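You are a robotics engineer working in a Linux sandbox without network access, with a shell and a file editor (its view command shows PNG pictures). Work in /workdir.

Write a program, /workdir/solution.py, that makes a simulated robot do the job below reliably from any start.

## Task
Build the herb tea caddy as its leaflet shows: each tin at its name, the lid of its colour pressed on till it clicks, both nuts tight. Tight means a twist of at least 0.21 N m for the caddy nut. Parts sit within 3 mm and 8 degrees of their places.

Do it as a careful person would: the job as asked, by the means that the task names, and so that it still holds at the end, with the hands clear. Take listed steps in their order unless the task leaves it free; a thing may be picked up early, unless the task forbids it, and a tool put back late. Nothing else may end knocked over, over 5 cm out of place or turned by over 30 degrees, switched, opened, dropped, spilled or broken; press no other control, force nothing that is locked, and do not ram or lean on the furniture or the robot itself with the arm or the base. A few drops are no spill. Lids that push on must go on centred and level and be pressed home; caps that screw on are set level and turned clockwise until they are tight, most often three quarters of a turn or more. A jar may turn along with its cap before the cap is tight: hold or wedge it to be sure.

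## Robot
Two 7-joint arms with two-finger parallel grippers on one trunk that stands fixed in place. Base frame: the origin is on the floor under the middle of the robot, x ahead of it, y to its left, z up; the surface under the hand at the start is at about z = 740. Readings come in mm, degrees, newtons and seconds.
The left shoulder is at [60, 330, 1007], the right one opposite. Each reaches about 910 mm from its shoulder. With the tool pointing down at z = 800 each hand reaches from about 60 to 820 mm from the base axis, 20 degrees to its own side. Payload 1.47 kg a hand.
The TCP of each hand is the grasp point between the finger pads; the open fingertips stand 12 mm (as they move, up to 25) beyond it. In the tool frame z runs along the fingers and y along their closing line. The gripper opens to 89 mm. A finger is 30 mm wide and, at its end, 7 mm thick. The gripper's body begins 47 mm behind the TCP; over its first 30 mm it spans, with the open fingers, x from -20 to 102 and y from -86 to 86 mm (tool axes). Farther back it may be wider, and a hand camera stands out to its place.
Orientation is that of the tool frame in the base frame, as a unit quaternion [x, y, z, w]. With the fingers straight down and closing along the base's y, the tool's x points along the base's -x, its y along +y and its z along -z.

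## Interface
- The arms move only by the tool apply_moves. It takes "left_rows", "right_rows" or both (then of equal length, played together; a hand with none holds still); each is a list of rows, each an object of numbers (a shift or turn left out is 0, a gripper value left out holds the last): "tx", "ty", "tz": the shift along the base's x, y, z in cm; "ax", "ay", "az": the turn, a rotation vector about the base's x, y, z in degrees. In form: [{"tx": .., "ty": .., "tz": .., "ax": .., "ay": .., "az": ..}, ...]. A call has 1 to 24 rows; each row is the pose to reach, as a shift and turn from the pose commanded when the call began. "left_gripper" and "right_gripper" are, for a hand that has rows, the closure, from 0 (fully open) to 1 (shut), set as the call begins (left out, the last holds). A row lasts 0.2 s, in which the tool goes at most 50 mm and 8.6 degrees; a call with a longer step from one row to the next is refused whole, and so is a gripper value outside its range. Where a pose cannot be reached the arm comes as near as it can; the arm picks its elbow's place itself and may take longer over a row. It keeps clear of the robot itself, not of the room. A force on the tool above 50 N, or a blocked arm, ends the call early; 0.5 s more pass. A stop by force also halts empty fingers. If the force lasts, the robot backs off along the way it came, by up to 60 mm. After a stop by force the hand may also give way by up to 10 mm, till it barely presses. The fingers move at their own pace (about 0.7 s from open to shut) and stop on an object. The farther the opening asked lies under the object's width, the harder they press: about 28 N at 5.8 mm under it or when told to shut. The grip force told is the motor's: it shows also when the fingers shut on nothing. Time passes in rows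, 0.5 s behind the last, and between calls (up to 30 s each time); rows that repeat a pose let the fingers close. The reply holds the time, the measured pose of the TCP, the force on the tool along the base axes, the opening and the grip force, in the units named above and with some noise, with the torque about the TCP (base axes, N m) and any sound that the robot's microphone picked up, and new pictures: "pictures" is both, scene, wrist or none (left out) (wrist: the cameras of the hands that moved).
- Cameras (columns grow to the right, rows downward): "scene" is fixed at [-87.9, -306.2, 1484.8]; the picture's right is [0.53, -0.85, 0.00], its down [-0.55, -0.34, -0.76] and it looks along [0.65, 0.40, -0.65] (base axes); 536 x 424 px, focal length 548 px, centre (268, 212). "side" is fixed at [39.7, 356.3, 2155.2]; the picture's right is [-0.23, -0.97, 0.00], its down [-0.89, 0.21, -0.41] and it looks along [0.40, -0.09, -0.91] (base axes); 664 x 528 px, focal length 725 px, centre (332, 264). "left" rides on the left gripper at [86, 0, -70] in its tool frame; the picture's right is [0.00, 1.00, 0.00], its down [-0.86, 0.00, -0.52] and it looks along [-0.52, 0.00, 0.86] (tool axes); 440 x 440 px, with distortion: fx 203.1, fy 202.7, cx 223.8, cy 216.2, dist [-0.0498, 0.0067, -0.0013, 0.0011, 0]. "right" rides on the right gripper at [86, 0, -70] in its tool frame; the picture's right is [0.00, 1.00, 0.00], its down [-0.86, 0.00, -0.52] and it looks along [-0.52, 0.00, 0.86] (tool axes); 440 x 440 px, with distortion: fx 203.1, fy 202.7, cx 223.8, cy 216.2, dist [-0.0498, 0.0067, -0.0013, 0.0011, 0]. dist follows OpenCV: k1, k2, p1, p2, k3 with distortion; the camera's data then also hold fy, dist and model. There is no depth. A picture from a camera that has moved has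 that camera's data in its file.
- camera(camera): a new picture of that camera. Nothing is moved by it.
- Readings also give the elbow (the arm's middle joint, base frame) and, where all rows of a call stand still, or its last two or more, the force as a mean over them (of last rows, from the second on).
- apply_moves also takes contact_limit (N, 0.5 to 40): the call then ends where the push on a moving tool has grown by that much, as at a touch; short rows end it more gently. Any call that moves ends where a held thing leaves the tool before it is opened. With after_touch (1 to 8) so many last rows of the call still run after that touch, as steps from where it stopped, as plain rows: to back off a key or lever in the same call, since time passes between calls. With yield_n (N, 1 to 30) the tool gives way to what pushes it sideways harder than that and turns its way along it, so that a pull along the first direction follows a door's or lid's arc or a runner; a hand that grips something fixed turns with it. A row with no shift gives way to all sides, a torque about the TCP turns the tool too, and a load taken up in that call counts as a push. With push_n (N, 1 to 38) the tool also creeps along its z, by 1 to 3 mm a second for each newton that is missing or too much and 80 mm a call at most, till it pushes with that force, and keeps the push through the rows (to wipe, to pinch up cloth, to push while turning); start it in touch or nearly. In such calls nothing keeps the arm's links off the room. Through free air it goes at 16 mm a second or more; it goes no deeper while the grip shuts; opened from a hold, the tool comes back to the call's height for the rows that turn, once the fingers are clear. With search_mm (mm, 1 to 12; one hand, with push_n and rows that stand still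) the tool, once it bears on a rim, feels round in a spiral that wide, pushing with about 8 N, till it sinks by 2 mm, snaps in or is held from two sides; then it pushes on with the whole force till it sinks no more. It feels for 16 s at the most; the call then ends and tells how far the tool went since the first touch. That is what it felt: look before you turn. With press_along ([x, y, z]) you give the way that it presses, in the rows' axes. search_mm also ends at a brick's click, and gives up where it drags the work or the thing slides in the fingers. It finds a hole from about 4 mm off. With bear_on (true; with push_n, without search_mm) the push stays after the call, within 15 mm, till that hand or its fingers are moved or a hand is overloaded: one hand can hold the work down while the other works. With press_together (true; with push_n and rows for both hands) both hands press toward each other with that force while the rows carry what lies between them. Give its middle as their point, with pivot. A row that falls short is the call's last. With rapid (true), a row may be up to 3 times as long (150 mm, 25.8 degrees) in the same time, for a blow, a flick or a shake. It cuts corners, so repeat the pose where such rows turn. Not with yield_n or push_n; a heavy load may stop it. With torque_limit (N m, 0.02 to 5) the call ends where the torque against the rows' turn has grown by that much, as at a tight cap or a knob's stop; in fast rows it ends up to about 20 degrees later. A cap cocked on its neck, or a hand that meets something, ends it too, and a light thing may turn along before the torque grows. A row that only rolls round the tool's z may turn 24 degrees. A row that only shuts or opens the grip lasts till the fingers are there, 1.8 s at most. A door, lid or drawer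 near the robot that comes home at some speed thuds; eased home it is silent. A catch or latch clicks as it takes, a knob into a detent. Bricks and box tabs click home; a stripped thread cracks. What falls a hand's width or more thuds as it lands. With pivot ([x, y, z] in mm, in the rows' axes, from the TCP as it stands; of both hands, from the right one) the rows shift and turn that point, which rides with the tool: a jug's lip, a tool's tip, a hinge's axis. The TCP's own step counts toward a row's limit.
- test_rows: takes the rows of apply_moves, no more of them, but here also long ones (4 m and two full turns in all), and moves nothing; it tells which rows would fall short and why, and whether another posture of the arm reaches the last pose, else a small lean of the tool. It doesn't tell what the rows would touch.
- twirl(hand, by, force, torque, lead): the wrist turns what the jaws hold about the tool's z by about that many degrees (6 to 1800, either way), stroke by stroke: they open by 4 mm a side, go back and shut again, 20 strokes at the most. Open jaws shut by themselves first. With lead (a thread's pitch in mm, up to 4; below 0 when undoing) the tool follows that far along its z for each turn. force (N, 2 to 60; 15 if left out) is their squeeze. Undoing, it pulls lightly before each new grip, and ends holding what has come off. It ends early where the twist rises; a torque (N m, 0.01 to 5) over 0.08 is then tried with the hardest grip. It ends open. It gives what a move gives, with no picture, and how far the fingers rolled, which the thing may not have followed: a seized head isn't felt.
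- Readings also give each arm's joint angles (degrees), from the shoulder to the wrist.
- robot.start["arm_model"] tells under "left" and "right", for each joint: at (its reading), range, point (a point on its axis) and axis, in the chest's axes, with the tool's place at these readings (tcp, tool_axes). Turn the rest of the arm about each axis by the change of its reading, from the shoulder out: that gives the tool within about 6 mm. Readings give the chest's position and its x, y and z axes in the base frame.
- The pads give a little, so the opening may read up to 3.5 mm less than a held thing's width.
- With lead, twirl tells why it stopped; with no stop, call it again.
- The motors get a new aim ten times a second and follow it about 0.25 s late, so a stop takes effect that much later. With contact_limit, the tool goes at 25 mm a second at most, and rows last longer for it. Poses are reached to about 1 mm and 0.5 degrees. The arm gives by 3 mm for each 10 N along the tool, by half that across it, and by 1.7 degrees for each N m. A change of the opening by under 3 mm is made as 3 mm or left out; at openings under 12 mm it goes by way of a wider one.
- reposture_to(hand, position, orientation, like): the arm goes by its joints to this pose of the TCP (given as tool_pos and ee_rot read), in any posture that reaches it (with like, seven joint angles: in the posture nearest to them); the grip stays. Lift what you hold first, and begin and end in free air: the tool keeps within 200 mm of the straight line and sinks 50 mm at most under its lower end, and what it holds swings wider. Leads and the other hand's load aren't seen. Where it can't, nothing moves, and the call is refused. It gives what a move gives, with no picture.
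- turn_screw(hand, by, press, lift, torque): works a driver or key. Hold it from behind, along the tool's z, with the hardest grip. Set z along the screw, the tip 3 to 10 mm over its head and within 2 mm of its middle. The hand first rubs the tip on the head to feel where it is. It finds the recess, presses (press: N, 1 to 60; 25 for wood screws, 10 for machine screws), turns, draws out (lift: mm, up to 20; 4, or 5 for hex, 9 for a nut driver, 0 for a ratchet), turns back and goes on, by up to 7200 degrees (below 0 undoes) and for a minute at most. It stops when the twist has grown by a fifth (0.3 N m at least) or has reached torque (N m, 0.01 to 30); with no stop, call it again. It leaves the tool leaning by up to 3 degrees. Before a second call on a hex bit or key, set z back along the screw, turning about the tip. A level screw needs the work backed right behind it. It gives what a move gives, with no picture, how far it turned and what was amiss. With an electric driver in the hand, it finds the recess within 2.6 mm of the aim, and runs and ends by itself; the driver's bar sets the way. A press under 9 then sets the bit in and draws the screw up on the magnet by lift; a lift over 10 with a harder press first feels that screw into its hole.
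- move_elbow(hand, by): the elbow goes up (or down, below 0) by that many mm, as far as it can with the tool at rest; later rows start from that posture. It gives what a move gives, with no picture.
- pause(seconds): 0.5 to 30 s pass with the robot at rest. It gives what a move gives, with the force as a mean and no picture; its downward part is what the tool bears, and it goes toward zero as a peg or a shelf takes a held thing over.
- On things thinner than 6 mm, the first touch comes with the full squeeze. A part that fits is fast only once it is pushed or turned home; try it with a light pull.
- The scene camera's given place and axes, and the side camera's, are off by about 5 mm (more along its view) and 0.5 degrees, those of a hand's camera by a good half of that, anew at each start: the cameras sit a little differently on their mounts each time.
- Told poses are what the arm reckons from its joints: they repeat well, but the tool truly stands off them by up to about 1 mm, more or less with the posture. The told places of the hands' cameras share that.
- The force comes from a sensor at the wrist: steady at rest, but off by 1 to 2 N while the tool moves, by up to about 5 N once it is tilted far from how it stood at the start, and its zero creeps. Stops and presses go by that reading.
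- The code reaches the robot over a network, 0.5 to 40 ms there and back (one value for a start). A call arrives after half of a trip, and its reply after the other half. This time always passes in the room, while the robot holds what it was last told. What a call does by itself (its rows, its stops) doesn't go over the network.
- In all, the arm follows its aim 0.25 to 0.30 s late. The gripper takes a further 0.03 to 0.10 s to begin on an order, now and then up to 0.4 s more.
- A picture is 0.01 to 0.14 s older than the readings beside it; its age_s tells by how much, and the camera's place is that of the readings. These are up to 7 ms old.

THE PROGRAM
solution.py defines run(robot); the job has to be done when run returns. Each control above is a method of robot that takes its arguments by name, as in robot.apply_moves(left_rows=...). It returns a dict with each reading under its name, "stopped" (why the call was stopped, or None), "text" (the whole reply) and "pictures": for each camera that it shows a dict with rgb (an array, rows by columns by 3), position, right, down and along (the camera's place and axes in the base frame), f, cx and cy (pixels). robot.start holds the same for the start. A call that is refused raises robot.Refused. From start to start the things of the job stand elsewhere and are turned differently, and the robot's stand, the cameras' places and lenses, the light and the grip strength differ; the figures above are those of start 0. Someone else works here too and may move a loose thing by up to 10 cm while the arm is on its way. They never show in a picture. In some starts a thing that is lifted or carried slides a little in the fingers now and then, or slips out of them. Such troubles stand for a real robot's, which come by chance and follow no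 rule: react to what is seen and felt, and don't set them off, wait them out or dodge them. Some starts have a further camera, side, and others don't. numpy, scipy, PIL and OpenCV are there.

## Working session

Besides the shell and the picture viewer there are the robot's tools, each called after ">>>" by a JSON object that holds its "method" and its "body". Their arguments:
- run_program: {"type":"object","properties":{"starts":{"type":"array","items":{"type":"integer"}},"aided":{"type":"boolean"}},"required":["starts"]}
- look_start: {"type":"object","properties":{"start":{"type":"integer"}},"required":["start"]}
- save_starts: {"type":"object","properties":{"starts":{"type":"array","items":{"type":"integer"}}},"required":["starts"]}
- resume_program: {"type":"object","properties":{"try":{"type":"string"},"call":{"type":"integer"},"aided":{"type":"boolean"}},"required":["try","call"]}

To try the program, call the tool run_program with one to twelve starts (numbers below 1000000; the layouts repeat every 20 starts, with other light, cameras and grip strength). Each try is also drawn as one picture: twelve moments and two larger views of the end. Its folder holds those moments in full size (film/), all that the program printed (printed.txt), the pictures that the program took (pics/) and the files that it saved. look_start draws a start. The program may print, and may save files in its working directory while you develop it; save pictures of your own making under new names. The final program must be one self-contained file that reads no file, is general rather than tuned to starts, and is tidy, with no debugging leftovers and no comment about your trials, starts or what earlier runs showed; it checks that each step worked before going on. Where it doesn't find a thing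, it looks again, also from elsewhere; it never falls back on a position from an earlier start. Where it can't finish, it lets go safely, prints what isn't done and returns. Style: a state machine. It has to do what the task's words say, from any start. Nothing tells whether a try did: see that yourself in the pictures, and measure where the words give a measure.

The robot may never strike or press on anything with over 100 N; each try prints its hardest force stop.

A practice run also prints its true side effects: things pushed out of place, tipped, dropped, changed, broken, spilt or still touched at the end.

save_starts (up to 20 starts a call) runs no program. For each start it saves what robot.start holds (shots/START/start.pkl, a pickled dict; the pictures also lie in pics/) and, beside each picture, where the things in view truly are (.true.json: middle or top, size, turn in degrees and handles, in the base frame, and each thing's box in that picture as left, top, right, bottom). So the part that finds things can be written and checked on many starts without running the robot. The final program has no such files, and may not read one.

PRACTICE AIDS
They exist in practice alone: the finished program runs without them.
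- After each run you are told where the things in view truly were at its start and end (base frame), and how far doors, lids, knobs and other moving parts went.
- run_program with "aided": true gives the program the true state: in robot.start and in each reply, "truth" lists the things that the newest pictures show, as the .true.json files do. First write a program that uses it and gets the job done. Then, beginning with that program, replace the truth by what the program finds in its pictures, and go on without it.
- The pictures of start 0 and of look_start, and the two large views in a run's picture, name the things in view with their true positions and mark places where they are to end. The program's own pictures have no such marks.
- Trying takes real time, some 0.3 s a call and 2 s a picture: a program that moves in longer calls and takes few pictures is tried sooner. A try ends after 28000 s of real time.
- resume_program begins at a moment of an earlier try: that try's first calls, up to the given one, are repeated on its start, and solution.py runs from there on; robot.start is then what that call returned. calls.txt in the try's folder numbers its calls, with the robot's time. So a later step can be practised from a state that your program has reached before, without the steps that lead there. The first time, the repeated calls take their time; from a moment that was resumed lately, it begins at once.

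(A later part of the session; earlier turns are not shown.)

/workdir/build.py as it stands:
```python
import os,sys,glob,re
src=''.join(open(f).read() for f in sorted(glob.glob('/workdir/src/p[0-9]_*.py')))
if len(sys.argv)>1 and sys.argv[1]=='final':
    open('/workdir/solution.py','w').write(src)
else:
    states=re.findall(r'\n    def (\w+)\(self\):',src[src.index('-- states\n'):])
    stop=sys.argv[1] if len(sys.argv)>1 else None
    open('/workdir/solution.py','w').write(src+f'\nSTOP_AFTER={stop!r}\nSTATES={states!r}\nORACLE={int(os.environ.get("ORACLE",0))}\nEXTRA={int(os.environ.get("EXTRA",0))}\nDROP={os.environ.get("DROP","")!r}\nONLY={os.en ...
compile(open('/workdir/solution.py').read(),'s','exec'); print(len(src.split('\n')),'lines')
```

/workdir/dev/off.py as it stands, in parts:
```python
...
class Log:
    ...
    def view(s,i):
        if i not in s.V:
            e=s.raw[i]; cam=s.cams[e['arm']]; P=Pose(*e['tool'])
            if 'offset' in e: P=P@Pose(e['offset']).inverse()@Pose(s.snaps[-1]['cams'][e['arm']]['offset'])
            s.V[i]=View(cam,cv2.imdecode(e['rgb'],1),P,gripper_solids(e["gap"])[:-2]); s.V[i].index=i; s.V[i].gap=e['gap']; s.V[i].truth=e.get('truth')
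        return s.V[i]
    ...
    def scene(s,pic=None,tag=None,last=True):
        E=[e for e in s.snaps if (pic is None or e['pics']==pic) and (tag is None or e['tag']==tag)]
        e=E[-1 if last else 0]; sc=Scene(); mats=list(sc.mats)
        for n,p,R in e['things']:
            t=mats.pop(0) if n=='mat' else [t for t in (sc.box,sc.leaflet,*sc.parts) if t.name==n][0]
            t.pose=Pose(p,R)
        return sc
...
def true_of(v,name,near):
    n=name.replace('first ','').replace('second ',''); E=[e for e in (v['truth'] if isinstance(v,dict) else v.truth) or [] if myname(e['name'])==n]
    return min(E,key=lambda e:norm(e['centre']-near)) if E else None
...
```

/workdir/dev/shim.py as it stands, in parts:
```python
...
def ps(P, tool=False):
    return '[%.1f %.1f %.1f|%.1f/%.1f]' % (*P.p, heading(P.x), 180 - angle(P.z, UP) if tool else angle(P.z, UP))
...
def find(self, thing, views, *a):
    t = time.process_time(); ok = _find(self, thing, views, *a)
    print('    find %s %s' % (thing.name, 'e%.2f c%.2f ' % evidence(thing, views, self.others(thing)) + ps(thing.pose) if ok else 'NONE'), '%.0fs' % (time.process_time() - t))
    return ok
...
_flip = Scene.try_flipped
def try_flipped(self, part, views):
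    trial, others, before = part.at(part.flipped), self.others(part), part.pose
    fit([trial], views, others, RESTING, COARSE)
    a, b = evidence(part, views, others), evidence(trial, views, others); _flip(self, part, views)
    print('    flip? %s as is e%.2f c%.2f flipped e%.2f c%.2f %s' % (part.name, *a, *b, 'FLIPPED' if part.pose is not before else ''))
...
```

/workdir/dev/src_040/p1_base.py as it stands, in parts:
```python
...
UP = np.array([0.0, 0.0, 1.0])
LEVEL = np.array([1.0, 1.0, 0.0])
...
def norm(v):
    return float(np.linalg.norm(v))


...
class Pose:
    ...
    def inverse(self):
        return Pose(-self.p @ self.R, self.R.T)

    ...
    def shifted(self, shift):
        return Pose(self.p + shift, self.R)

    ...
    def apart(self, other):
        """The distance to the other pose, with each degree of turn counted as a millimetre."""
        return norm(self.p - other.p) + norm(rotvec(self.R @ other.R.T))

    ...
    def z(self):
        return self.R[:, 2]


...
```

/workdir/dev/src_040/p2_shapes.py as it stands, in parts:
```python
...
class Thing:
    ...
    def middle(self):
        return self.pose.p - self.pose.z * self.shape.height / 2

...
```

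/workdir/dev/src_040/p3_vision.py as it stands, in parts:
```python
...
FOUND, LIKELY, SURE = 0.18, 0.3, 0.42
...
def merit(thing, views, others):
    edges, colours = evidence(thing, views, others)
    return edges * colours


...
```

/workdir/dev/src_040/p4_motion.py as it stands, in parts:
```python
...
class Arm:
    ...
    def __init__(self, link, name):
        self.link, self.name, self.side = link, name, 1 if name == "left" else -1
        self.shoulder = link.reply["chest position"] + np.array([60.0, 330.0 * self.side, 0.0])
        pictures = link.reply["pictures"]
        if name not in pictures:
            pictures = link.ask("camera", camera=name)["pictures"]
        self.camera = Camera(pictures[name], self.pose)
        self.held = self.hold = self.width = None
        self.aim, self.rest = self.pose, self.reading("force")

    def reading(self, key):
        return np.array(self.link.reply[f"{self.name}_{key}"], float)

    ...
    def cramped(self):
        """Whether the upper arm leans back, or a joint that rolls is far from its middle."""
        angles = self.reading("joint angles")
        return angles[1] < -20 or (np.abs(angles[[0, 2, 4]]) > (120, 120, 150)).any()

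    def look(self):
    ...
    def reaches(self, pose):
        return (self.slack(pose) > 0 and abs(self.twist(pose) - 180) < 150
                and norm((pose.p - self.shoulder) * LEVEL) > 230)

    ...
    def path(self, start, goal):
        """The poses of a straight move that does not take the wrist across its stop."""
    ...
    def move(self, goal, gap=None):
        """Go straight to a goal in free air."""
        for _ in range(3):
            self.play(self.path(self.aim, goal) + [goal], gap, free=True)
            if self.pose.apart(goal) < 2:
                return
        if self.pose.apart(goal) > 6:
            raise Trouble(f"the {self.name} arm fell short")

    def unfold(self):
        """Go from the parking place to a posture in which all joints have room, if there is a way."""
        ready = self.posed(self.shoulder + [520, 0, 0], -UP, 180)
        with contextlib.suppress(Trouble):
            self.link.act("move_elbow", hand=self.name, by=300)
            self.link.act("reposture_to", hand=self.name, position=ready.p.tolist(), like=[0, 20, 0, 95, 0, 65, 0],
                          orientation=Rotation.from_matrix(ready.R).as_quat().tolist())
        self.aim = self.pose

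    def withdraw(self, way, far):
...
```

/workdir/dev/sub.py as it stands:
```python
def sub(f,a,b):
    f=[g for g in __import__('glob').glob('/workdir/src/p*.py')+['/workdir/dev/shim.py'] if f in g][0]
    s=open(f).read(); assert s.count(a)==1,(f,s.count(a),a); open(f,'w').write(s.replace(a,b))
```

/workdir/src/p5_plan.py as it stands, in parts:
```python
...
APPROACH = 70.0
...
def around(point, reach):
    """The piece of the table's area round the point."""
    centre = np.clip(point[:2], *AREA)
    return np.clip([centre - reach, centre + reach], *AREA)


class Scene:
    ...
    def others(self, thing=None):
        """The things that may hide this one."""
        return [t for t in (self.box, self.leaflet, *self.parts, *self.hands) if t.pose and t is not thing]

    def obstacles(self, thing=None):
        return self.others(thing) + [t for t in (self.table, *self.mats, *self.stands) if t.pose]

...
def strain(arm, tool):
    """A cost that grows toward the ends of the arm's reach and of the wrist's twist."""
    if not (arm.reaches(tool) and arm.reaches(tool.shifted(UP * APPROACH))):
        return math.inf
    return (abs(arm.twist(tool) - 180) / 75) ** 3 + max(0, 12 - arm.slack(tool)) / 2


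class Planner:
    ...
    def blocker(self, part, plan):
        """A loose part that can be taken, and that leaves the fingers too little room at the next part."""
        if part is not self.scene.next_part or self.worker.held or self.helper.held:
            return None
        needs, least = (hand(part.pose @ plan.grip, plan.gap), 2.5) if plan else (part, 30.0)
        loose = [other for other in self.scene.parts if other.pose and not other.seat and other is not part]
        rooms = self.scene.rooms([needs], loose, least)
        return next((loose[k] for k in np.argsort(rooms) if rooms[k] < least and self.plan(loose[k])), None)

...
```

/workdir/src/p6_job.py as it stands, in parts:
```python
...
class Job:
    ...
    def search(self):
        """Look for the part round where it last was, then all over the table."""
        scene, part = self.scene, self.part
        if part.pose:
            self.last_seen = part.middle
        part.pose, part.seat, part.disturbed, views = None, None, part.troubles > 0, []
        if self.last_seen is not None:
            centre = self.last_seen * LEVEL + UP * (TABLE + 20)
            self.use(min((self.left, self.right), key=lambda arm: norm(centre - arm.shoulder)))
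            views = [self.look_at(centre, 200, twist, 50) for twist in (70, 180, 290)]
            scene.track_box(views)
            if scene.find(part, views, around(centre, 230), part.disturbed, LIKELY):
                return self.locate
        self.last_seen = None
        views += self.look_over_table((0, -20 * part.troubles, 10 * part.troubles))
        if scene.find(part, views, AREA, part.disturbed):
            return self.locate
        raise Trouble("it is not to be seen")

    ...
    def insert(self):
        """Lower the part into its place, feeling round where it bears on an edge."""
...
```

```bash
cd /workdir; export OMP_NUM_THREADS=1 OPENBLAS_NUM_THREADS=1; grep -h "J\[" runs/04[012]*/printed.txt | sed 's/.*J\[//; s/\].*//' | awk '{ if ($6<0) n++; t++ } END {print n, t}'; for f in runs/04[012]*/printed.txt runs/03[5-7]*/printed.txt; do c=$(grep -c "joint . at its end" $f); [ $c -gt 0 ] && echo $f $c; done; grep -h "joint . at its end" runs/04[012]*/printed.txt runs/03[5-7]*/printed.txt | grep -v "'by': 300" | sed 's/.*\(joint . at its end\).*/\1/' | sort | uniq -c; grep -n "joint . at its end" runs/042_start1{02,08,14,11}/printed.txt | cut -c1-330 | head
```

```text
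61 221
runs/042_start106/printed.txt 50
     50 joint 6 at its end
```

```bash
cd /workdir; cat dev/res.py; cat dev/x5.py; cat dev/xlib.py | head -60
```

```text
# res.py RUN CALL EXP.py : solution.py that restores the job's state at that call and runs exp(job)
import sys,os,glob,pickle,base64,subprocess
run,call,exp=sys.argv[1],int(sys.argv[2]),sys.argv[3]
L=pickle.load(open(glob.glob(f'/workdir/runs/{run}*')[0]+'/log.pkl','rb'))
S=[e for e in L if e['kind']=='snap' and e['call']<=call+int(os.environ.get('AHEAD',1))][-1]
V=[e for e in L if e['kind']=='view' and e['call']<=call+1][-1]
first=[e for e in L if e['kind']=='snap' and e['tag']=='survey'][0]
subprocess.run([sys.executable,'/workdir/build.py'])
blob=base64.b64encode(pickle.dumps((S,V['held'],V['arm'],first['things']))).decode()
open('/workdir/solution.py','a').write(f'''
import base64
def _run(robot):
    S, held, armname, first = pickle.loads(base64.b64decode({blob!r}))
    job = Job(robot); sc = job.scene; mats = list(sc.mats); job.surveyed = True
    job.arm = job.left if armname == 'left' else job.right
    for a, h in ((job.left, dict(position=[465.4, 246.1, 1021.9], orientation=[0,1.,0,0], like=[75.6, -23.5, -54.8, 120.1, -19.7, 74.9, -151.3])), (job.right, dict(position=[424.1, -183.5, 1057.3], orientation=[0,1.,0,0], like=[82.7, -28.3, -48.5, 118.5, -20.8, 81.7, -138.9]))):
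        a.home = h
        c = S['cams'][a.name]; a.camera.mount, a.camera.balance = Pose(*c['mount']), c['balance']
    named = {{t.name: t for t in (sc.box, sc.leaflet, *sc.parts)}}
    for n, p, R in S['things']: (mats.pop(0) if n == 'mat' else named[n]).pose = Pose(p, R)
    sc.stands = [Thing("stands", stands_shape(named[n].shape.solids[0].half[0]), Pose(p, R)) for n, p, R in first if 'divider' in n]
    job.part = named[S['part']]
    for p in sc.parts[:sc.parts.index(job.part)]:
        p.done = True
        seat = sc.box.pose.inverse() @ p.pose
        p.seat = seat if norm(seat.p - p.place.p) < 12 else None
    if held and job.arm.reading('finger_force') > 12:
        job.arm.held, job.arm.hold, job.arm.width = named[held[0]], Pose(held[1], held[2]), job.arm.gap; job.plan = Plan(job.arm, job.arm.hold.inverse(), job.arm.gap + 20, 0)
        job.arm.held.pose = job.arm.pose @ job.arm.hold
    DEV['states'] = [('resume', job.part.name)]
    exp(job)
'''+open(exp).read())
compile(open('/workdir/solution.py').read(),'s','exec')
def exp(job):
    global STOP_AFTER
    job.part.troubles = 1; job.lost = True
    STOP_AFTER = job.part.name
    job.run(job.recover)
import numpy as np, pickle, cv2, math, time
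from scipy.spatial.transform import Rotation as Rot
def Rz(a): return Rot.from_euler('z',a,degrees=True).as_matrix()
def Ry(a): return Rot.from_euler('y',a,degrees=True).as_matrix()
def Rx(a): return Rot.from_euler('x',a,degrees=True).as_matrix()
DOWN=np.diag([-1.,1,-1])
def ori(yaw=0,pitch=0,roll=0): return Rz(yaw)@Ry(-pitch)@Rx(roll)@DOWN
class X:
    def __init__(s,robot):
        s.r=robot; s.last=robot.start; s.shots=[]; s.verbose=True
        s.cmd={h:s.pose(h) for h in('left','right')}
    def pose(s,h):
        return np.array(s.last[h+'_tool_pos'],float),Rot.from_quat(s.last[h+'_ee_rot']).as_matrix()
    def go(s,h,p,R=None,grip=None,step=40,astep=8,hold=1,**kw):
        p0,R0=s.cmd[h]; p=np.array(p,float)
        if R is None: R=R0
        rv=Rot.from_matrix(R@R0.T).as_rotvec(degrees=True)
        n=max(1,math.ceil(np.linalg.norm(p-p0)/step),math.ceil(np.linalg.norm(rv)/astep))
        if n+hold>24:
            s.go(h,(p+p0)/2,Rot.from_rotvec(rv/2,degrees=True).as_matrix()@R0,grip,step,astep,0,**kw)
            return s.go(h,p,R,grip,step,astep,hold,**kw)
        rows=[]
        for k in list(range(1,n+1))+[n]*hold:
            d=(p-p0)*k/n/10; a=rv*k/n
            rows.append(dict(tx=d[0],ty=d[1],tz=d[2],ax=a[0],ay=a[1],az=a[2]))
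        a={h+'_rows':rows}
        if grip is not None: a[h+'_gripper']=grip
        s.last=s.r.apply_moves(**a,**kw)
        s.cmd[h]=(p,R)
        q,Q=s.pose(h)
        if s.last['stopped'] or kw.get('push_n'): s.cmd[h]=(q,Q)
        if s.verbose: print('go',h,np.round(p,1),'err',np.round(q-p,1),np.round(Rot.from_matrix(Q@R.T).as_rotvec(degrees=True),1),'F',s.last[h+'_force'],'gap',s.last[h+'_finger_gap'],s.last[h+'_finger_force'],'q',s.last[h+'_joint angles'],s.last['stopped'] or '')
        return s.last
    def shot(s,h,tag=''):
        r=s.r.camera(camera=h); pic=dict(r['pictures'][h]); s.last=r if 'left_tool_pos' in r else s.last; pic['reply']={k:v for k,v in r.items() if k not in('pictures','truth')}
        if h in('left','right'): pic['tool']=s.pose(h); pic['gap']=s.last[h+'_finger_gap']
        pic['tag']=tag; pic['cam']=h; pic['truth']=r.get('truth'); s.shots.append(pic); return pic
    def save(s): pickle.dump(s.shots,open('shots.pkl','wb'))
```

```bash
cd /workdir; export OMP_NUM_THREADS=1 OPENBLAS_NUM_THREADS=1; cat > /tmp/e.py <<'E'
import sys; sys.path.insert(0,'dev')
from sub import sub
sub('p4','''        """Whether the upper arm leans back, or a joint that rolls is far from its middle."""
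        angles = self.reading("joint angles")
        return angles[1] < -20 or (np.abs(angles[[0, 2, 4]]) > (120, 120, 150)).any()
''','''        """Whether the upper arm leans back, the wrist is bent over or a joint that rolls is far from its middle."""
        angles = self.reading("joint angles")
        return (self.fell_short or angles[1] < -20 or (angles[5] < 0 and self.pose.z[2] < -0.7)
                or (np.abs(angles[[0, 2, 4]]) > (120, 120, 150)).any())
''')
sub('p4','''        self.held = self.hold = self.width = None
''','''        self.held = self.hold = self.width = None
        self.fell_short = False
''')
sub('p4','''        if self.pose.apart(goal) > 6:
''','''        if self.pose.apart(goal) > 6:
            self.fell_short = True
''')
sub('p4','''                          orientation=Rotation.from_matrix(ready.R).as_quat().tolist())
        self.aim = self.pose
''','''                          orientation=Rotation.from_matrix(ready.R).as_quat().tolist())
        self.aim, self.fell_short = self.pose, False
''')
sub('p5',"    if not (arm.reaches(tool) and arm.reaches(tool.shifted(UP * APPROACH))):","    if not all(arm.reaches(tool.shifted(way * APPROACH)) for way in (0, UP, -tool.z)):")
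sub('p5','''    def obstacles(self''','''    def loose(self, part):
        """The other parts that stand about."""
        return [other for other in self.parts if other.pose and not other.seat and other is not part]

    def obstacles(self''')
sub('p5','''        loose = [other for other in self.scene.parts if other.pose and not other.seat and other is not part]
''','''        loose = self.scene.loose(part)
''')
sub('p5','''    def try_flipped(self''','''    def find_near(self, part, views, centre):
        """Search for the part round the centre, and then for those that it may have knocked out of place."""
        area = around(centre, 230)
        moved = {other: other.pose for other in self.loose(part)
                 if norm((other.middle - centre) * LEVEL) < 130 and merit(other, views, self.others(other)) < LIKELY}
        for other in moved:
            other.pose = None
        found = self.find(part, views, area, part.disturbed, LIKELY)
        for other, pose in moved.items():
            other.disturbed |= self.find(other, views, around(pose.p, 120), True, SURE)
            other.pose = other.pose or pose
        return found

    def try_flipped(self''')
sub('p6',"scene.find(part, views, around(centre, 230), part.disturbed, LIKELY):","scene.find_near(part, views, centre):")
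E
python /tmp/e.py; cat dev/s1.py
```

```text
exec(open('/workdir/dev/f1.py').read())
import os
runs=sorted(os.path.basename(r) for r in glob.glob(sys.argv[2]))[int(sys.argv[1])::2]
for run in runs:
    try: L=Log(run)
    except Exception: continue
    for e in L.snaps:
        if e['tag']!='search': continue
        prev=[q for q in L.snaps if q['call']<e['call'] and q['tag'] in('recover','choose')][-1]
        ids=[i for i in L.raw if prev['pics']<i<=e['pics']]
        if len(ids)!=3: continue
        sc=L.scene(pic=e['pics'],tag='search',last=False); part=[p for p in sc.parts if p.name==e['part']][0]; old=part.pose and part.middle; V=[L.view(i) for i in ids]
        c=np.mean([v.tool.p for v in V],0); part.pose=None; t=time.time()
        ok=sc.find(part,V,(c[:2]-230,c[:2]+230),True,LIKELY); T=true_of(V[-1],part.name,c) or true_of(V[0],part.name,c)
        print(run,ids[0],part.name,ok and '%s m%.2f'%(ps(part.pose),merit(part,V,sc.others(part))),'dold',ok and old is not None and round(norm(part.middle-old),1),'dtrue',T and ok and (part.middle-T['centre'],round(part.tilt),T['tilt']),'%.0fs'%(time.time()-t),flush=True)
```

```bash
cd /workdir; export OMP_NUM_THREADS=1 OPENBLAS_NUM_THREADS=1; cat > dev/s2.py <<'E'
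exec(open('/workdir/dev/f1.py').read())
import os
runs=sorted(os.path.basename(r) for r in glob.glob(sys.argv[2]))[int(sys.argv[1])::2]
for run in runs:
    try: L=Log(run)
    except Exception: continue
    for e in L.snaps:
        if e['tag']!='search': continue
        prev=[q for q in L.snaps if q['call']<e['call'] and q['tag'] in('recover','choose')][-1]
        ids=[i for i in sorted(L.raw) if prev['pics']<i<=e['pics']]
        if len(ids) not in (3,14): continue
        ids=ids[:3]
        sc=L.scene(pic=e['pics'],tag='search',last=False); part=[p for p in sc.parts if p.name==e['part']][0]; V=[L.view(i) for i in ids]
        for p in sc.parts:
            if p.pose and norm((sc.box.pose.inverse()@p.pose).p-p.place.p)<12 and p is not part: p.seat=sc.box.pose.inverse()@p.pose
        c=np.mean([v.tool.p for v in V],0); part.pose=None; part.disturbed=True; t=time.time()
        near=[(o,merit(o,V,sc.others(o))) for o in sc.loose(part) if norm((o.middle-c)*LEVEL)<130]
        def err(o):
            T=true_of(V[-1],o.name,o.middle) or true_of(V[0],o.name,o.middle)
            return T and '%.0f/%d'%(norm(o.middle-T['centre']),o.tilt-T['tilt'])
        print(run,ids[0],part.name,'near',[(o.name,round(m,2),err(o)) for o,m in near if m<0.4 or (err(o) and float(err(o).split('/')[0])>5)],flush=True)
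        if any(m<LIKELY for o,m in near):
            ok=sc.find_near(part,V,c)
            print('    ->',ok and '%s m%.2f %s'%(ps(part.pose),merit(part,V,sc.others(part)),err(part)),[(o.name,o.disturbed,round(merit(o,V,sc.others(o)),2),err(o)) for o,m in near if m<LIKELY],'%.0fs'%(time.time()-t),flush=True)
E
(python dev/s2.py 0 'runs/04[02]*' > /tmp/s0.txt 2>&1 &) ; timeout 560 python dev/s2.py 1 'runs/04[02]*' > /tmp/s1.txt 2>&1; sleep 5; cat /tmp/s0.txt /tmp/s1.txt | sed 's/np.float..(\([0-9.]*\))/\1/g; s/np\.\(True\|False\)_/\1/g' | cut -c1-220
```

```text
040_start140 63 blue tin near []
040_start140 112 handle near []
040_start146 94 blue lid near []
042_start102 19 pink tin near []
042_start102 33 green tin near []
042_start102 57 yellow tin near []
042_start102 70 orange tin near []
042_start102 75 orange tin near []
042_start102 80 orange tin near []
042_start102 85 orange tin near []
042_start102 109 purple tin near []
042_start102 122 blue tin near []
042_start106 17 pink tin near [('green tin', 0.24, '3/1')]
    -> [780.8 -30.7 808.1|-0/1] m0.70 2/1 [('green tin', True, 0.43, '1/0')] 22s
042_start106 30 green tin near [('yellow tin', 0.35, '3/0')]
042_start106 33 green tin near [('yellow tin', 0.36, '3/0')]
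042_start106 36 green tin near [('yellow tin', 0.35, '3/0')]
042_start106 39 green tin near [('yellow tin', 0.35, '3/0')]
042_start106 42 green tin near [('yellow tin', 0.33, '3/0')]
042_start106 47 yellow tin near [('purple tin', 0.27, '3/0'), ('purple lid', 0.18, '4/0'), ('blue lid', 0.22, '6/0')]
040_start145 33 green tin near []
040_start145 44 green tin near []
040_start145 47 green tin near []
040_start145 50 green tin near []
040_start145 53 green tin near []
040_start145 56 green tin near []
040_start145 59 green tin near []
040_start145 62 green tin near []
040_start147 59 orange tin near []
042_start105 17 pink tin near []
042_start105 30 green tin near []
042_start105 45 yellow tin near [('blue tin', 0.39, '1/0')]
042_start105 60 orange tin near []
042_start105 66 orange tin near []
042_start105 82 purple tin near []
042_start105 94 purple tin near []
042_start105 104 purple tin near []
042_start105 113 blue tin near []
042_start108 17 pink tin near []
042_start108 34 green tin near [('yellow tin', 0.36, '2/0')]
042_start108 50 yellow tin near [('purple tin', 0.39, '1/0')]
042_start108 69 orange tin near [('purple tin', 0.38, '1/0')]
042_start108 82 purple tin near []
042_start108 95 blue tin near []
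042_start114 17 pink tin near []
042_start114 30 green tin near []
042_start114 43 yellow tin near []
042_start114 48 purple tin near []
042_start114 71 orange tin near [('orange lid', 0.3, None)]
    -> [722.2 -20.3 770.7|-20/90] m0.49 2/0 [('orange lid', False, 0.3, None)] 35s
042_start114 90 blue tin near []
```

```bash
cd /workdir && pkill -f dev/s2.py; ls; ls runs | tail -20; wc -l src/*.py; cat build.py; cat /tmp/s0.txt /tmp/s1.txt | tail -40
```

```text
build.py
cal0.pkl
dev
geo.py
lg
mont.py
pics
runs
sh.py
shots
solution.py
src
start0
truth.pkl
v
039_start110
039_start116
040_start140
040_start141
040_start142
040_start143
040_start144
040_start145
040_start146
040_start147
041_start106
041_start111
041_start114
041_start118
042_start102
042_start105
042_start106
042_start108
042_start111
042_start114
   122 src/p1_base.py
   296 src/p2_shapes.py
   414 src/p3_vision.py
   205 src/p4_motion.py
   514 src/p5_plan.py
   631 src/p6_job.py
  2182 total
import os,sys,glob,re
src=''.join(open(f).read() for f in sorted(glob.glob('/workdir/src/p[0-9]_*.py')))
if len(sys.argv)>1 and sys.argv[1]=='final':
    open('/workdir/solution.py','w').write(src)
else:
    states=re.findall(r'\n    def (\w+)\(self\):',src[src.index('-- states\n'):])
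    stop=sys.argv[1] if len(sys.argv)>1 else None
    open('/workdir/solution.py','w').write(src+f'\nSTOP_AFTER={stop!r}\nSTATES={states!r}\nORACLE={int(os.environ.get("ORACLE",0))}\nEXTRA={int(os.environ.get("EXTRA",0))}\nDROP={os.environ.get("DROP","")!r}\nONLY={os.environ.get("ONLY","")!r}\n'+open('/workdir/dev/shim.py').read())
compile(open('/workdir/solution.py').read(),'s','exec'); print(len(src.split('\n')),'lines')
    -> [780.8 -30.7 808.1|-0/1] m0.70 2/1 [('green tin', np.True_, np.float64(0.43), '1/0')] 22s
042_start106 30 green tin near [('yellow tin', np.float64(0.35), '3/0')]
042_start106 33 green tin near [('yellow tin', np.float64(0.36), '3/0')]
042_start106 36 green tin near [('yellow tin', np.float64(0.35), '3/0')]
042_start106 39 green tin near [('yellow tin', np.float64(0.35), '3/0')]
042_start106 42 green tin near [('yellow tin', np.float64(0.33), '3/0')]
042_start106 47 yellow tin near [('purple tin', np.float64(0.27), '3/0'), ('purple lid', np.float64(0.18), '4/0'), ('blue lid', np.float64(0.22), '6/0')]
    -> [640.3 -150.7 771.2|-9/89] m0.57 2/0 [('purple tin', np.True_, np.float64(0.58), '2/0'), ('purple lid', np.True_, np.float64(0.82), '3/2'), ('blue lid', np.True_, np.float64(0.83), '2/3')] 35s
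042_start106 71 blue tin near [('purple tin', np.float64(0.3), '3/0'), ('blue lid', np.float64(0.13), '6/0')]
040_start145 33 green tin near []
040_start145 44 green tin near []
040_start145 47 green tin near []
040_start145 50 green tin near []
040_start145 53 green tin near []
040_start145 56 green tin near []
040_start145 59 green tin near []
040_start145 62 green tin near []
040_start147 59 orange tin near []
042_start105 17 pink tin near []
042_start105 30 green tin near []
042_start105 45 yellow tin near [('blue tin', np.float64(0.39), '1/0')]
042_start105 60 orange tin near []
042_start105 66 orange tin near []
042_start105 82 purple tin near []
042_start105 94 purple tin near []
042_start105 104 purple tin near []
042_start105 113 blue tin near []
042_start108 17 pink tin near []
042_start108 34 green tin near [('yellow tin', np.float64(0.36), '2/0')]
042_start108 50 yellow tin near [('purple tin', np.float64(0.39), '1/0')]
042_start108 69 orange tin near [('purple tin', np.float64(0.38), '1/0')]
042_start108 82 purple tin near []
042_start108 95 blue tin near []
042_start114 17 pink tin near []
042_start114 30 green tin near []
042_start114 43 yellow tin near []
042_start114 48 purple tin near []
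042_start114 71 orange tin near [('orange lid', np.float64(0.3), None)]
    -> [722.2 -20.3 770.7|-20/90] m0.49 2/0 [('orange lid', np.False_, np.float64(0.3), None)] 35s
042_start114 90 blue tin near []
```

```bash
cd /workdir && cat src/p1_base.py src/p2_shapes.py
```

```text
import collections
import contextlib
import functools
import itertools
import math
import operator
from dataclasses import dataclass

import cv2
import numpy as np
from scipy.spatial.transform import Rotation

UP = np.array([0.0, 0.0, 1.0])
LEVEL = np.array([1.0, 1.0, 0.0])
FULL_GAP = 88.8
TABLE = 740.0
first_item = operator.itemgetter(0)


def unit(v):
    v = np.asarray(v, float)
    return v / np.maximum(np.linalg.norm(v, axis=-1, keepdims=True), 1e-9)


def norm(v):
    return float(np.linalg.norm(v))


def rot(vector):
    """Rotation matrix of a rotation vector in degrees."""
    return cv2.Rodrigues(np.radians(np.asarray(vector, float)))[0]


def rotvec(matrix):
    return Rotation.from_matrix(matrix).as_rotvec(degrees=True)


def spin(degrees):
    return rot(UP * degrees)


def angle(a, b):
    return math.degrees(math.atan2(norm(cross(a, b)), np.dot(a, b)))


def wrap(degrees, period=360.0):
    return (degrees + period / 2) % period - period / 2


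def heading(v):
    return math.degrees(math.atan2(v[1], v[0]))


def cross(a, b):
    return np.array([a[1] * b[2] - a[2] * b[1], a[2] * b[0] - a[0] * b[2], a[0] * b[1] - a[1] * b[0]])


def swing(a, b):
    """The shortest rotation that takes direction a to direction b."""
    axis = cross(a, b)
    if norm(axis) < 1e-7:
        axis = cross(a, [1.0, 0.3, 0.1])
    return rot(axis / norm(axis) * angle(a, b))


class Pose:
    """A rigid frame: place p and axes R (as columns)."""

    def __init__(self, p=(0, 0, 0), R=None):
        self.p = np.array(p, float)
        self.R = np.eye(3) if R is None else np.array(R, float)

    def __matmul__(self, other):
        return Pose(self.p + self.R @ other.p, self.R @ other.R)

    def inverse(self):
        return Pose(-self.p @ self.R, self.R.T)

    def out(self, points):
        return np.asarray(points, float) @ self.R.T + self.p

    def into(self, points):
        return (np.asarray(points, float) - self.p) @ self.R

    def shifted(self, shift):
        return Pose(self.p + shift, self.R)

    def at_height(self, z):
        return Pose(self.p * LEVEL + UP * z, self.R)

    def turned(self, matrix, about=None):
        about = self.p if about is None else about
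        return Pose(about + matrix @ (self.p - about), matrix @ self.R)

    def toward(self, other, share):
        return self.turned(rot(rotvec(other.R @ self.R.T) * share)).shifted((other.p - self.p) * share)

    def apart(self, other):
        """The distance to the other pose, with each degree of turn counted as a millimetre."""
        return norm(self.p - other.p) + norm(rotvec(self.R @ other.R.T))

    @property
    def x(self):
        return self.R[:, 0]

    @property
    def y(self):
        return self.R[:, 1]

    @property
    def z(self):
        return self.R[:, 2]


def downward(yaw):
    """Tool axes with the fingers down and the camera looking toward the heading yaw."""
    return spin(yaw) @ np.diag([-1.0, 1.0, -1.0])


def tip_length(gap):
    """How far the fingertips stand beyond the TCP at this opening."""
    return math.sqrt(55.0 ** 2 - (35.5 - (FULL_GAP - gap) / 2) ** 2) - 30.0


# ---------------------------------------------------------------- shapes

class Solid:
    """A block given by its half sizes or, with round=True, a drum about its z."""

    def __init__(self, centre, half, round=False, turn=(0, 0, 0)):
        self.pose = Pose(centre, rot(turn))
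        self.half = np.array(half, float)
        self.round = round

    def distance(self, points):
        q = np.abs(self.pose.into(points))
        if self.round:
            q = np.stack([np.hypot(q[..., 0], q[..., 1]), q[..., 2]], -1) - self.half[1:]
        else:
            q = q - self.half
        return np.linalg.norm(np.maximum(q, 0), axis=-1) + np.minimum(q.max(-1), 0)

    def hides(self, eye, points, margin):
        """Whether the solid, grown by margin, lies between the eye and each point."""
        start = self.pose.into(eye)
        ray = self.pose.into(points) - start + 1e-9
        half = np.maximum(self.half + margin, 0.01)
        one, two = (-half - start) / ray, (half - start) / ray
        enter, leave = np.minimum(one, two).max(-1), np.maximum(one, two).min(-1)
        if self.round:
            a, b = (ray[:, :2] ** 2).sum(-1), ray[:, :2] @ start[:2]
            root = np.sqrt(np.maximum(b * b - a * (start[:2] @ start[:2] - half[0] ** 2), 0))
            enter, leave = np.maximum(enter, (-b - root) / a), np.minimum(leave, (-b + root) / a)
        return (enter < leave) & (enter < 1) & (leave > 0)

    def skin(self, spacing):
        """Points spread over the surface."""
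        steps = [np.linspace(-h, h, max(2, math.ceil(2 * h / spacing) + 1)) for h in self.half]
        grid = np.stack(np.meshgrid(*steps), -1).reshape(-1, 3)
        grid = grid[(np.abs(grid) > self.half - 1e-6).any(1)]
        if self.round:
            grid[:, :2] = unit(grid[:, :2]) * np.abs(grid[:, :2]).max(1, keepdims=True)
        return self.pose.out(grid)


def block(x, y, z):
    """A block from its three spans; a single number stands for a span about zero."""
    spans = np.array([(-s, s) if np.isscalar(s) else s for s in (x, y, z)], float)
    return Solid(spans.mean(1), np.abs(spans[:, 1] - spans[:, 0]) / 2)


def drum(radius, low, high, x=0.0):
    return Solid((x, 0, (low + high) / 2), (radius, radius, (high - low) / 2), round=True)


def line(a, b, spacing=5.0):
    """Edge marks along a line: rows of point, direction and whether it is a bright streak."""
    a, b = np.array(a, float), np.array(b, float)
    count = max(2, round(norm(b - a) / spacing))
    shares = (np.arange(count)[:, None] + 1) / (count + 1)
    return np.hstack([a + (b - a) * shares, np.tile(unit(b - a), (count, 1)), 0 * shares])


def ring(radius, z, count=32, x=0.0, streak=False):
    a = np.arange(count) * 2 * math.pi / count
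    cos, sin = np.cos(a), np.sin(a)
    return np.stack([x + radius * cos, radius * sin, z + 0 * a, -sin, cos, 0 * a, streak + 0 * a], 1)


def rectangle(x, y, z, spacing=5.0):
    corners = [(x[0], y[0], z), (x[1], y[0], z), (x[1], y[1], z), (x[0], y[1], z)]
    return np.vstack([line(corners[i - 1], corners[i], spacing) for i in range(4)])


SIGNS = (-1, 1)
UPRIGHT, ON_END, ON_SIDE = (0, 0, 0), (0, 90, 0), (90, 0, 0)


class Shape:
    """A kind of thing, with its origin in the middle of its top and its z up.

    solids give its bulk, marks its visible edges and paint its colours. rests lists the ways it
    may lie, each as a turn, the period of its looks about the vertical and how far it may lean.
    A part has a width between the fingers, and a divider has slots, given by points within them.
    """

    def __init__(self, solids, marks=(), paint=(), rests=(), width=None, slots=()):
        self.solids, self.paint, self.rests, self.width, self.slots = solids, paint, rests, width, slots
        self.marks = np.vstack([np.zeros((0, 7)), *marks])
        corners = np.vstack([s.skin(1000) for s in solids])
        self.radius = float(np.linalg.norm(corners, axis=1).max())
        self.skin = np.vstack([s.skin(max(6, min(self.radius / 12, s.half.max() * 0.7))) for s in solids])
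        self.height = -float(corners[:, 2].min())
        self.round = solids[0].round
        self.spots = [(colour, s.skin(max(5, s.half.max() / 5))) for colour, s in paint]

    def edges(self, eye):
        """The marks, and the outlines that its drums show to this eye."""
        found = [self.marks]
        for s in self.solids if self.round else ():
            radius, far = s.half[0], max(norm(eye[:2]), s.half[0] + 0.1)
            for sign in SIGNS:
                way = spin(heading(eye) + sign * math.degrees(math.acos(radius / far)))[:, 0]
                foot = s.pose.p + way * radius
                found.append(line(foot - UP * s.half[2], foot + UP * s.half[2], 4.0))
        return np.vstack(found)


CELLS = {"pink": (60, 30), "green": (0, 30), "yellow": (-60, 30),
         "orange": (60, -30), "purple": (0, -30), "blue": (-60, -30)}
BOX_HEIGHT, BOX_DEPTH = 49.7, 37.0
STUD_X, STUD_TOP = 122.3, 20.0
FOOT_TOP = 7.0


def box_shape():
    solids = [block(102, 74, (-49, -BOX_DEPTH))]
    marks, paint = [], [("wood", block(102, 74, (-20, 0)))]
    for s in SIGNS:
        lug = block((s * 102, s * 136), 17.5, (-16, 0))
        solids += [block(102, (s * 56, s * 74), (-49, 0)), block((s * 86, s * 102), 74, (-49, 0)),
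                   lug, drum(3, 0, STUD_TOP, s * STUD_X)]
        paint.append(("wood", lug))
        marks += [line((-102, s * 74, 0), (102, s * 74, 0), 7),
                  line((s * 136, -17.5, 0), (s * 136, 17.5, 0))]
        for t in SIGNS:
            marks += [line((s * 102, t * 20, 0), (s * 102, t * 74, 0)),
                      line((s * 86, t * 5, 0), (s * 86, t * 56, 0)),
                      line((s * 103, t * 17.5, 0), (s * 136, t * 17.5, 0))]
    for colour, (x, y) in CELLS.items():
        near, far = math.copysign(61, y), math.copysign(73, y)
        paint.append((colour, block((x - 24, x + 24), (near + y / 20, far - y / 20), (0, 1.2))))
        marks.append(line((x - 26, math.copysign(56, y), 0), (x + 26, math.copysign(56, y), 0)))
        if colour != "orange":
            marks.append(line((x - 26, near, 1.2), (x + 26, near, 1.2), 7))
            marks += [line((x + s * 26, near, 1.2), (x + s * 26, far, 1.2), 4) for s in SIGNS]
    return Shape(solids, marks, paint, [(UPRIGHT, 360, 0)])


def divider_shape(half, top_slots):
    body = block(half, 4, (-36.5, 0))
    cuts = [-half] + [x + s * 4.3 for x in top_slots for s in SIGNS] + [half]
    marks = [rectangle(span, (-4, 4), 0, 4) for span in zip(cuts[::2], cuts[1::2])]
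    for s in SIGNS:
        marks.append(line((-half, s * 4, -36.5), (half, s * 4, -36.5), 8))
        marks += [line((t * half, s * 4, -36.5), (t * half, s * 4, 0)) for t in SIGNS]
        marks += [line((x, s * 4, -18), (x, s * 4, 0)) for x in cuts[1:-1]]
        if not top_slots:
            marks += [line((t * 4.3, s * 4, -36.5), (t * 4.3, s * 4, -18)) for t in SIGNS]
    paint = [("pale", block(half, 4, (-2, 0))), ("pale", body)]
    slots = [(x, 0, z - (0 if top_slots else 18.5)) for x in top_slots or (0,) for z in (-6, -9, -12)]
    return Shape([body], marks, paint, [(UPRIGHT, 180, 0), (ON_SIDE, 360, 25)], 8.0, slots)


def tin_shape(colour):
    body, neck = drum(23, -60, -8), drum(21.4, -8, 0)
    marks = [ring(20.5, -0.3, 40, streak=True), ring(23, -60), ring(23, -8.5, 24)]
    paint = [(colour, body), ("tinted", drum(18, -1, 0))]
    shape = Shape([body, neck], marks, paint, [(UPRIGHT, 0, 15), (ON_END, 360, 0)], 45.8)
    lower = drum(23, -60, -36).skin(6)
    shape.spots = [(colour, lower[lower[:, 2] < -37]), shape.spots[1], ("plain", ring(21.5, -4)[:, :3])]
    return shape


def lid_shape(colour):
    body = drum(24.4, -14, 0)
    marks = [ring(24.0, -0.3, 48), ring(24.4, -14)]
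    return Shape([body], marks, [(colour, body)], [(UPRIGHT, 0, 15), (ON_END, 180, 0)], 49.0)


def nut_shape():
    body = drum(13.8, -8.9, 0)
    marks = [ring(13.9, 0, 40), ring(13.8, -8.9), ring(3.3, 0, 12)]
    return Shape([body, drum(8, -14, -8.9)], marks, [("brass", body)], [(UPRIGHT, 0, 0), (ON_END, 180, 0)], 27.3)


def handle_shape():
    grip, foot = block(66, 9, (-14, 0)), -76.0
    solids, marks = [grip], []
    for s in SIGNS:
        solids += [block((s * 100, s * 136), 16, (-82, foot)),
                   Solid((s * 85.2, 0, -39.6), (2, 8.6, 39), turn=(0, -s * 21.3, 0))]
        marks += [rectangle((s * 100, s * 136), (-16, 16), foot, 4),
                  ring(3.3, foot, 10, s * STUD_X)]
        marks += [line((s * x, -8.6, -2.5), (s * x, 8.6, -2.5), 4) for x in (66.3, 71.3)]
        marks += [line((-64, s * 9, z), (64, s * 9, z), 7) for z in (-1.5, -12.5)]
        marks += [line((s * 101, t * 8.6, foot), (s * 72.5, t * 8.6, -3), 7) for t in SIGNS]
    return Shape(solids, marks, [("wood", grip)], [(UPRIGHT, 180, 0), ((95, 0, 0), 360, 8)], 18.0)


def leaflet_shape():
    """A card that leans back, toward its x. Its origin is the middle of its lower edge."""
    card = Pose(R=rot((0, 30, 0)))

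    def patch(y, z, half):
        return Solid(card.out((0, y, z)), half, turn=(0, 30, 0))

    corners = card.out([(0, -212, 0), (0, 212, 0), (0, 212, 302), (0, -212, 302)])
    pictures = [(152, 35, 28), (25, 40, 38), (-127, 40, 44)]
    pictures += [(y, 118, 32) for y in (152, 51, -51, -152)]
    solids = [Solid(card.out((2, 0, 151)), (2, 212, 151), turn=(0, 30, 0)),
              block((20, 150), 208, (-5, 20))]
    marks = [line(corners[i - 1], corners[i], 10) for i in range(4)]
    paint = [("tinted", patch(y, z, (6, half, 12))) for y, z, half in pictures]
    return Shape(solids, marks, paint, [((0, 0, -40), 80, 0)])


def mat_shape(x, y):
    body = block(x, y, (-9, 0))
    return Shape([body], [rectangle((-x, x), (-y, y), 0, 8)], [("mat", body)], [(UPRIGHT, 180, 0)])


def stands_shape(half):
    """The small blocks between which a divider stands at first."""
    solids = [block((x - 8, x + 8), 13, (-36.5, -23)) for x in (-0.64 * half, 0.64 * half)]
    return Shape(solids)


def gripper_solids(gap):
    """The hand in the tool's frame, from the fingertips to the wrist."""
    tip, side = tip_length(gap), gap / 2
    solids = []
    for s in SIGNS:
        solids += [block(15, (s * side, s * (side + 7)), (tip - 8, tip)),
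                   block(15, (s * side, s * (side + 14)), (tip - 43, tip - 8)),
                   block(17, (s * side, s * (side + 24)), (tip - 52, tip - 43)),
                   block(17, (s * side, s * (side + 33)), (tip - 65, tip - 52)),
                   block(20, (s * 10, s * (side + 42)), (-85, min(-40, tip - 62)))]
    return solids + [block((-30, 22), 54, (-170, -47)), drum(52, -300, -170), block((22, 102), 22, (-112, -57))]


@functools.cache
def hand_shape(gap):
    return Shape(gripper_solids(gap))


def hand(tool, gap):
    return Thing("hand", hand_shape(round(gap)), tool)


class Thing:
    """A shape at a pose, with the views that have shown it there."""

    def __init__(self, name, shape, pose=None):
        self.name, self.shape, self.pose = name, shape, pose
        self.views = []
        self.skinned = (None, None, None)

    def at(self, pose):
        return Thing(self.name, self.shape, pose)

    def distance(self, points):
        local = self.pose.into(points)
        return np.min([s.distance(local) for s in self.shape.solids], axis=0)

    def hides(self, eye, points, margin):
        hidden = np.zeros(len(points), bool)
        rays, toward = unit(points - eye), self.pose.p - eye
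        near = toward @ toward - (rays @ toward) ** 2 < (self.shape.radius + 5) ** 2
        if near.any():
            eye, local = self.pose.into(eye), self.pose.into(points[near])
            hidden[near] = np.any([s.hides(eye, local, margin) for s in self.shape.solids], axis=0)
        return hidden

    def surface(self):
        """Points on its surface, and the lowest and highest corner of the box round them."""
        if self.skinned[0] is not self.pose:
            skin = self.pose.out(self.shape.skin)
            self.skinned = (self.pose, skin, np.array([skin.min(0), skin.max(0)]))
        return self.skinned[1:]

    def clearance(self, other, most):
        """The room between the two things, counted up to most."""
        for a, b in ((self, other), (other, self)):
            (skin, bounds), (low, high) = a.surface(), b.surface()[1]
            if (bounds[0] > high + most).any() or (bounds[1] < low - most).any():
                break
            near = skin[((skin > low - max(most, 0)) & (skin < high + max(most, 0))).all(1)]
            if len(near):
                most = min(most, b.distance(near).min())
        return most

    @property
    def bottom(self):
        return self.surface()[1][0, 2]

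    @property
    def middle(self):
        return self.pose.p - self.pose.z * self.shape.height / 2

    @property
    def flipped(self):
        """Its pose with top and bottom exchanged."""
        return self.pose.turned(rot(self.pose.x * 180), self.middle)

    @property
    def tilt(self):
        return angle(self.pose.z, UP)
```

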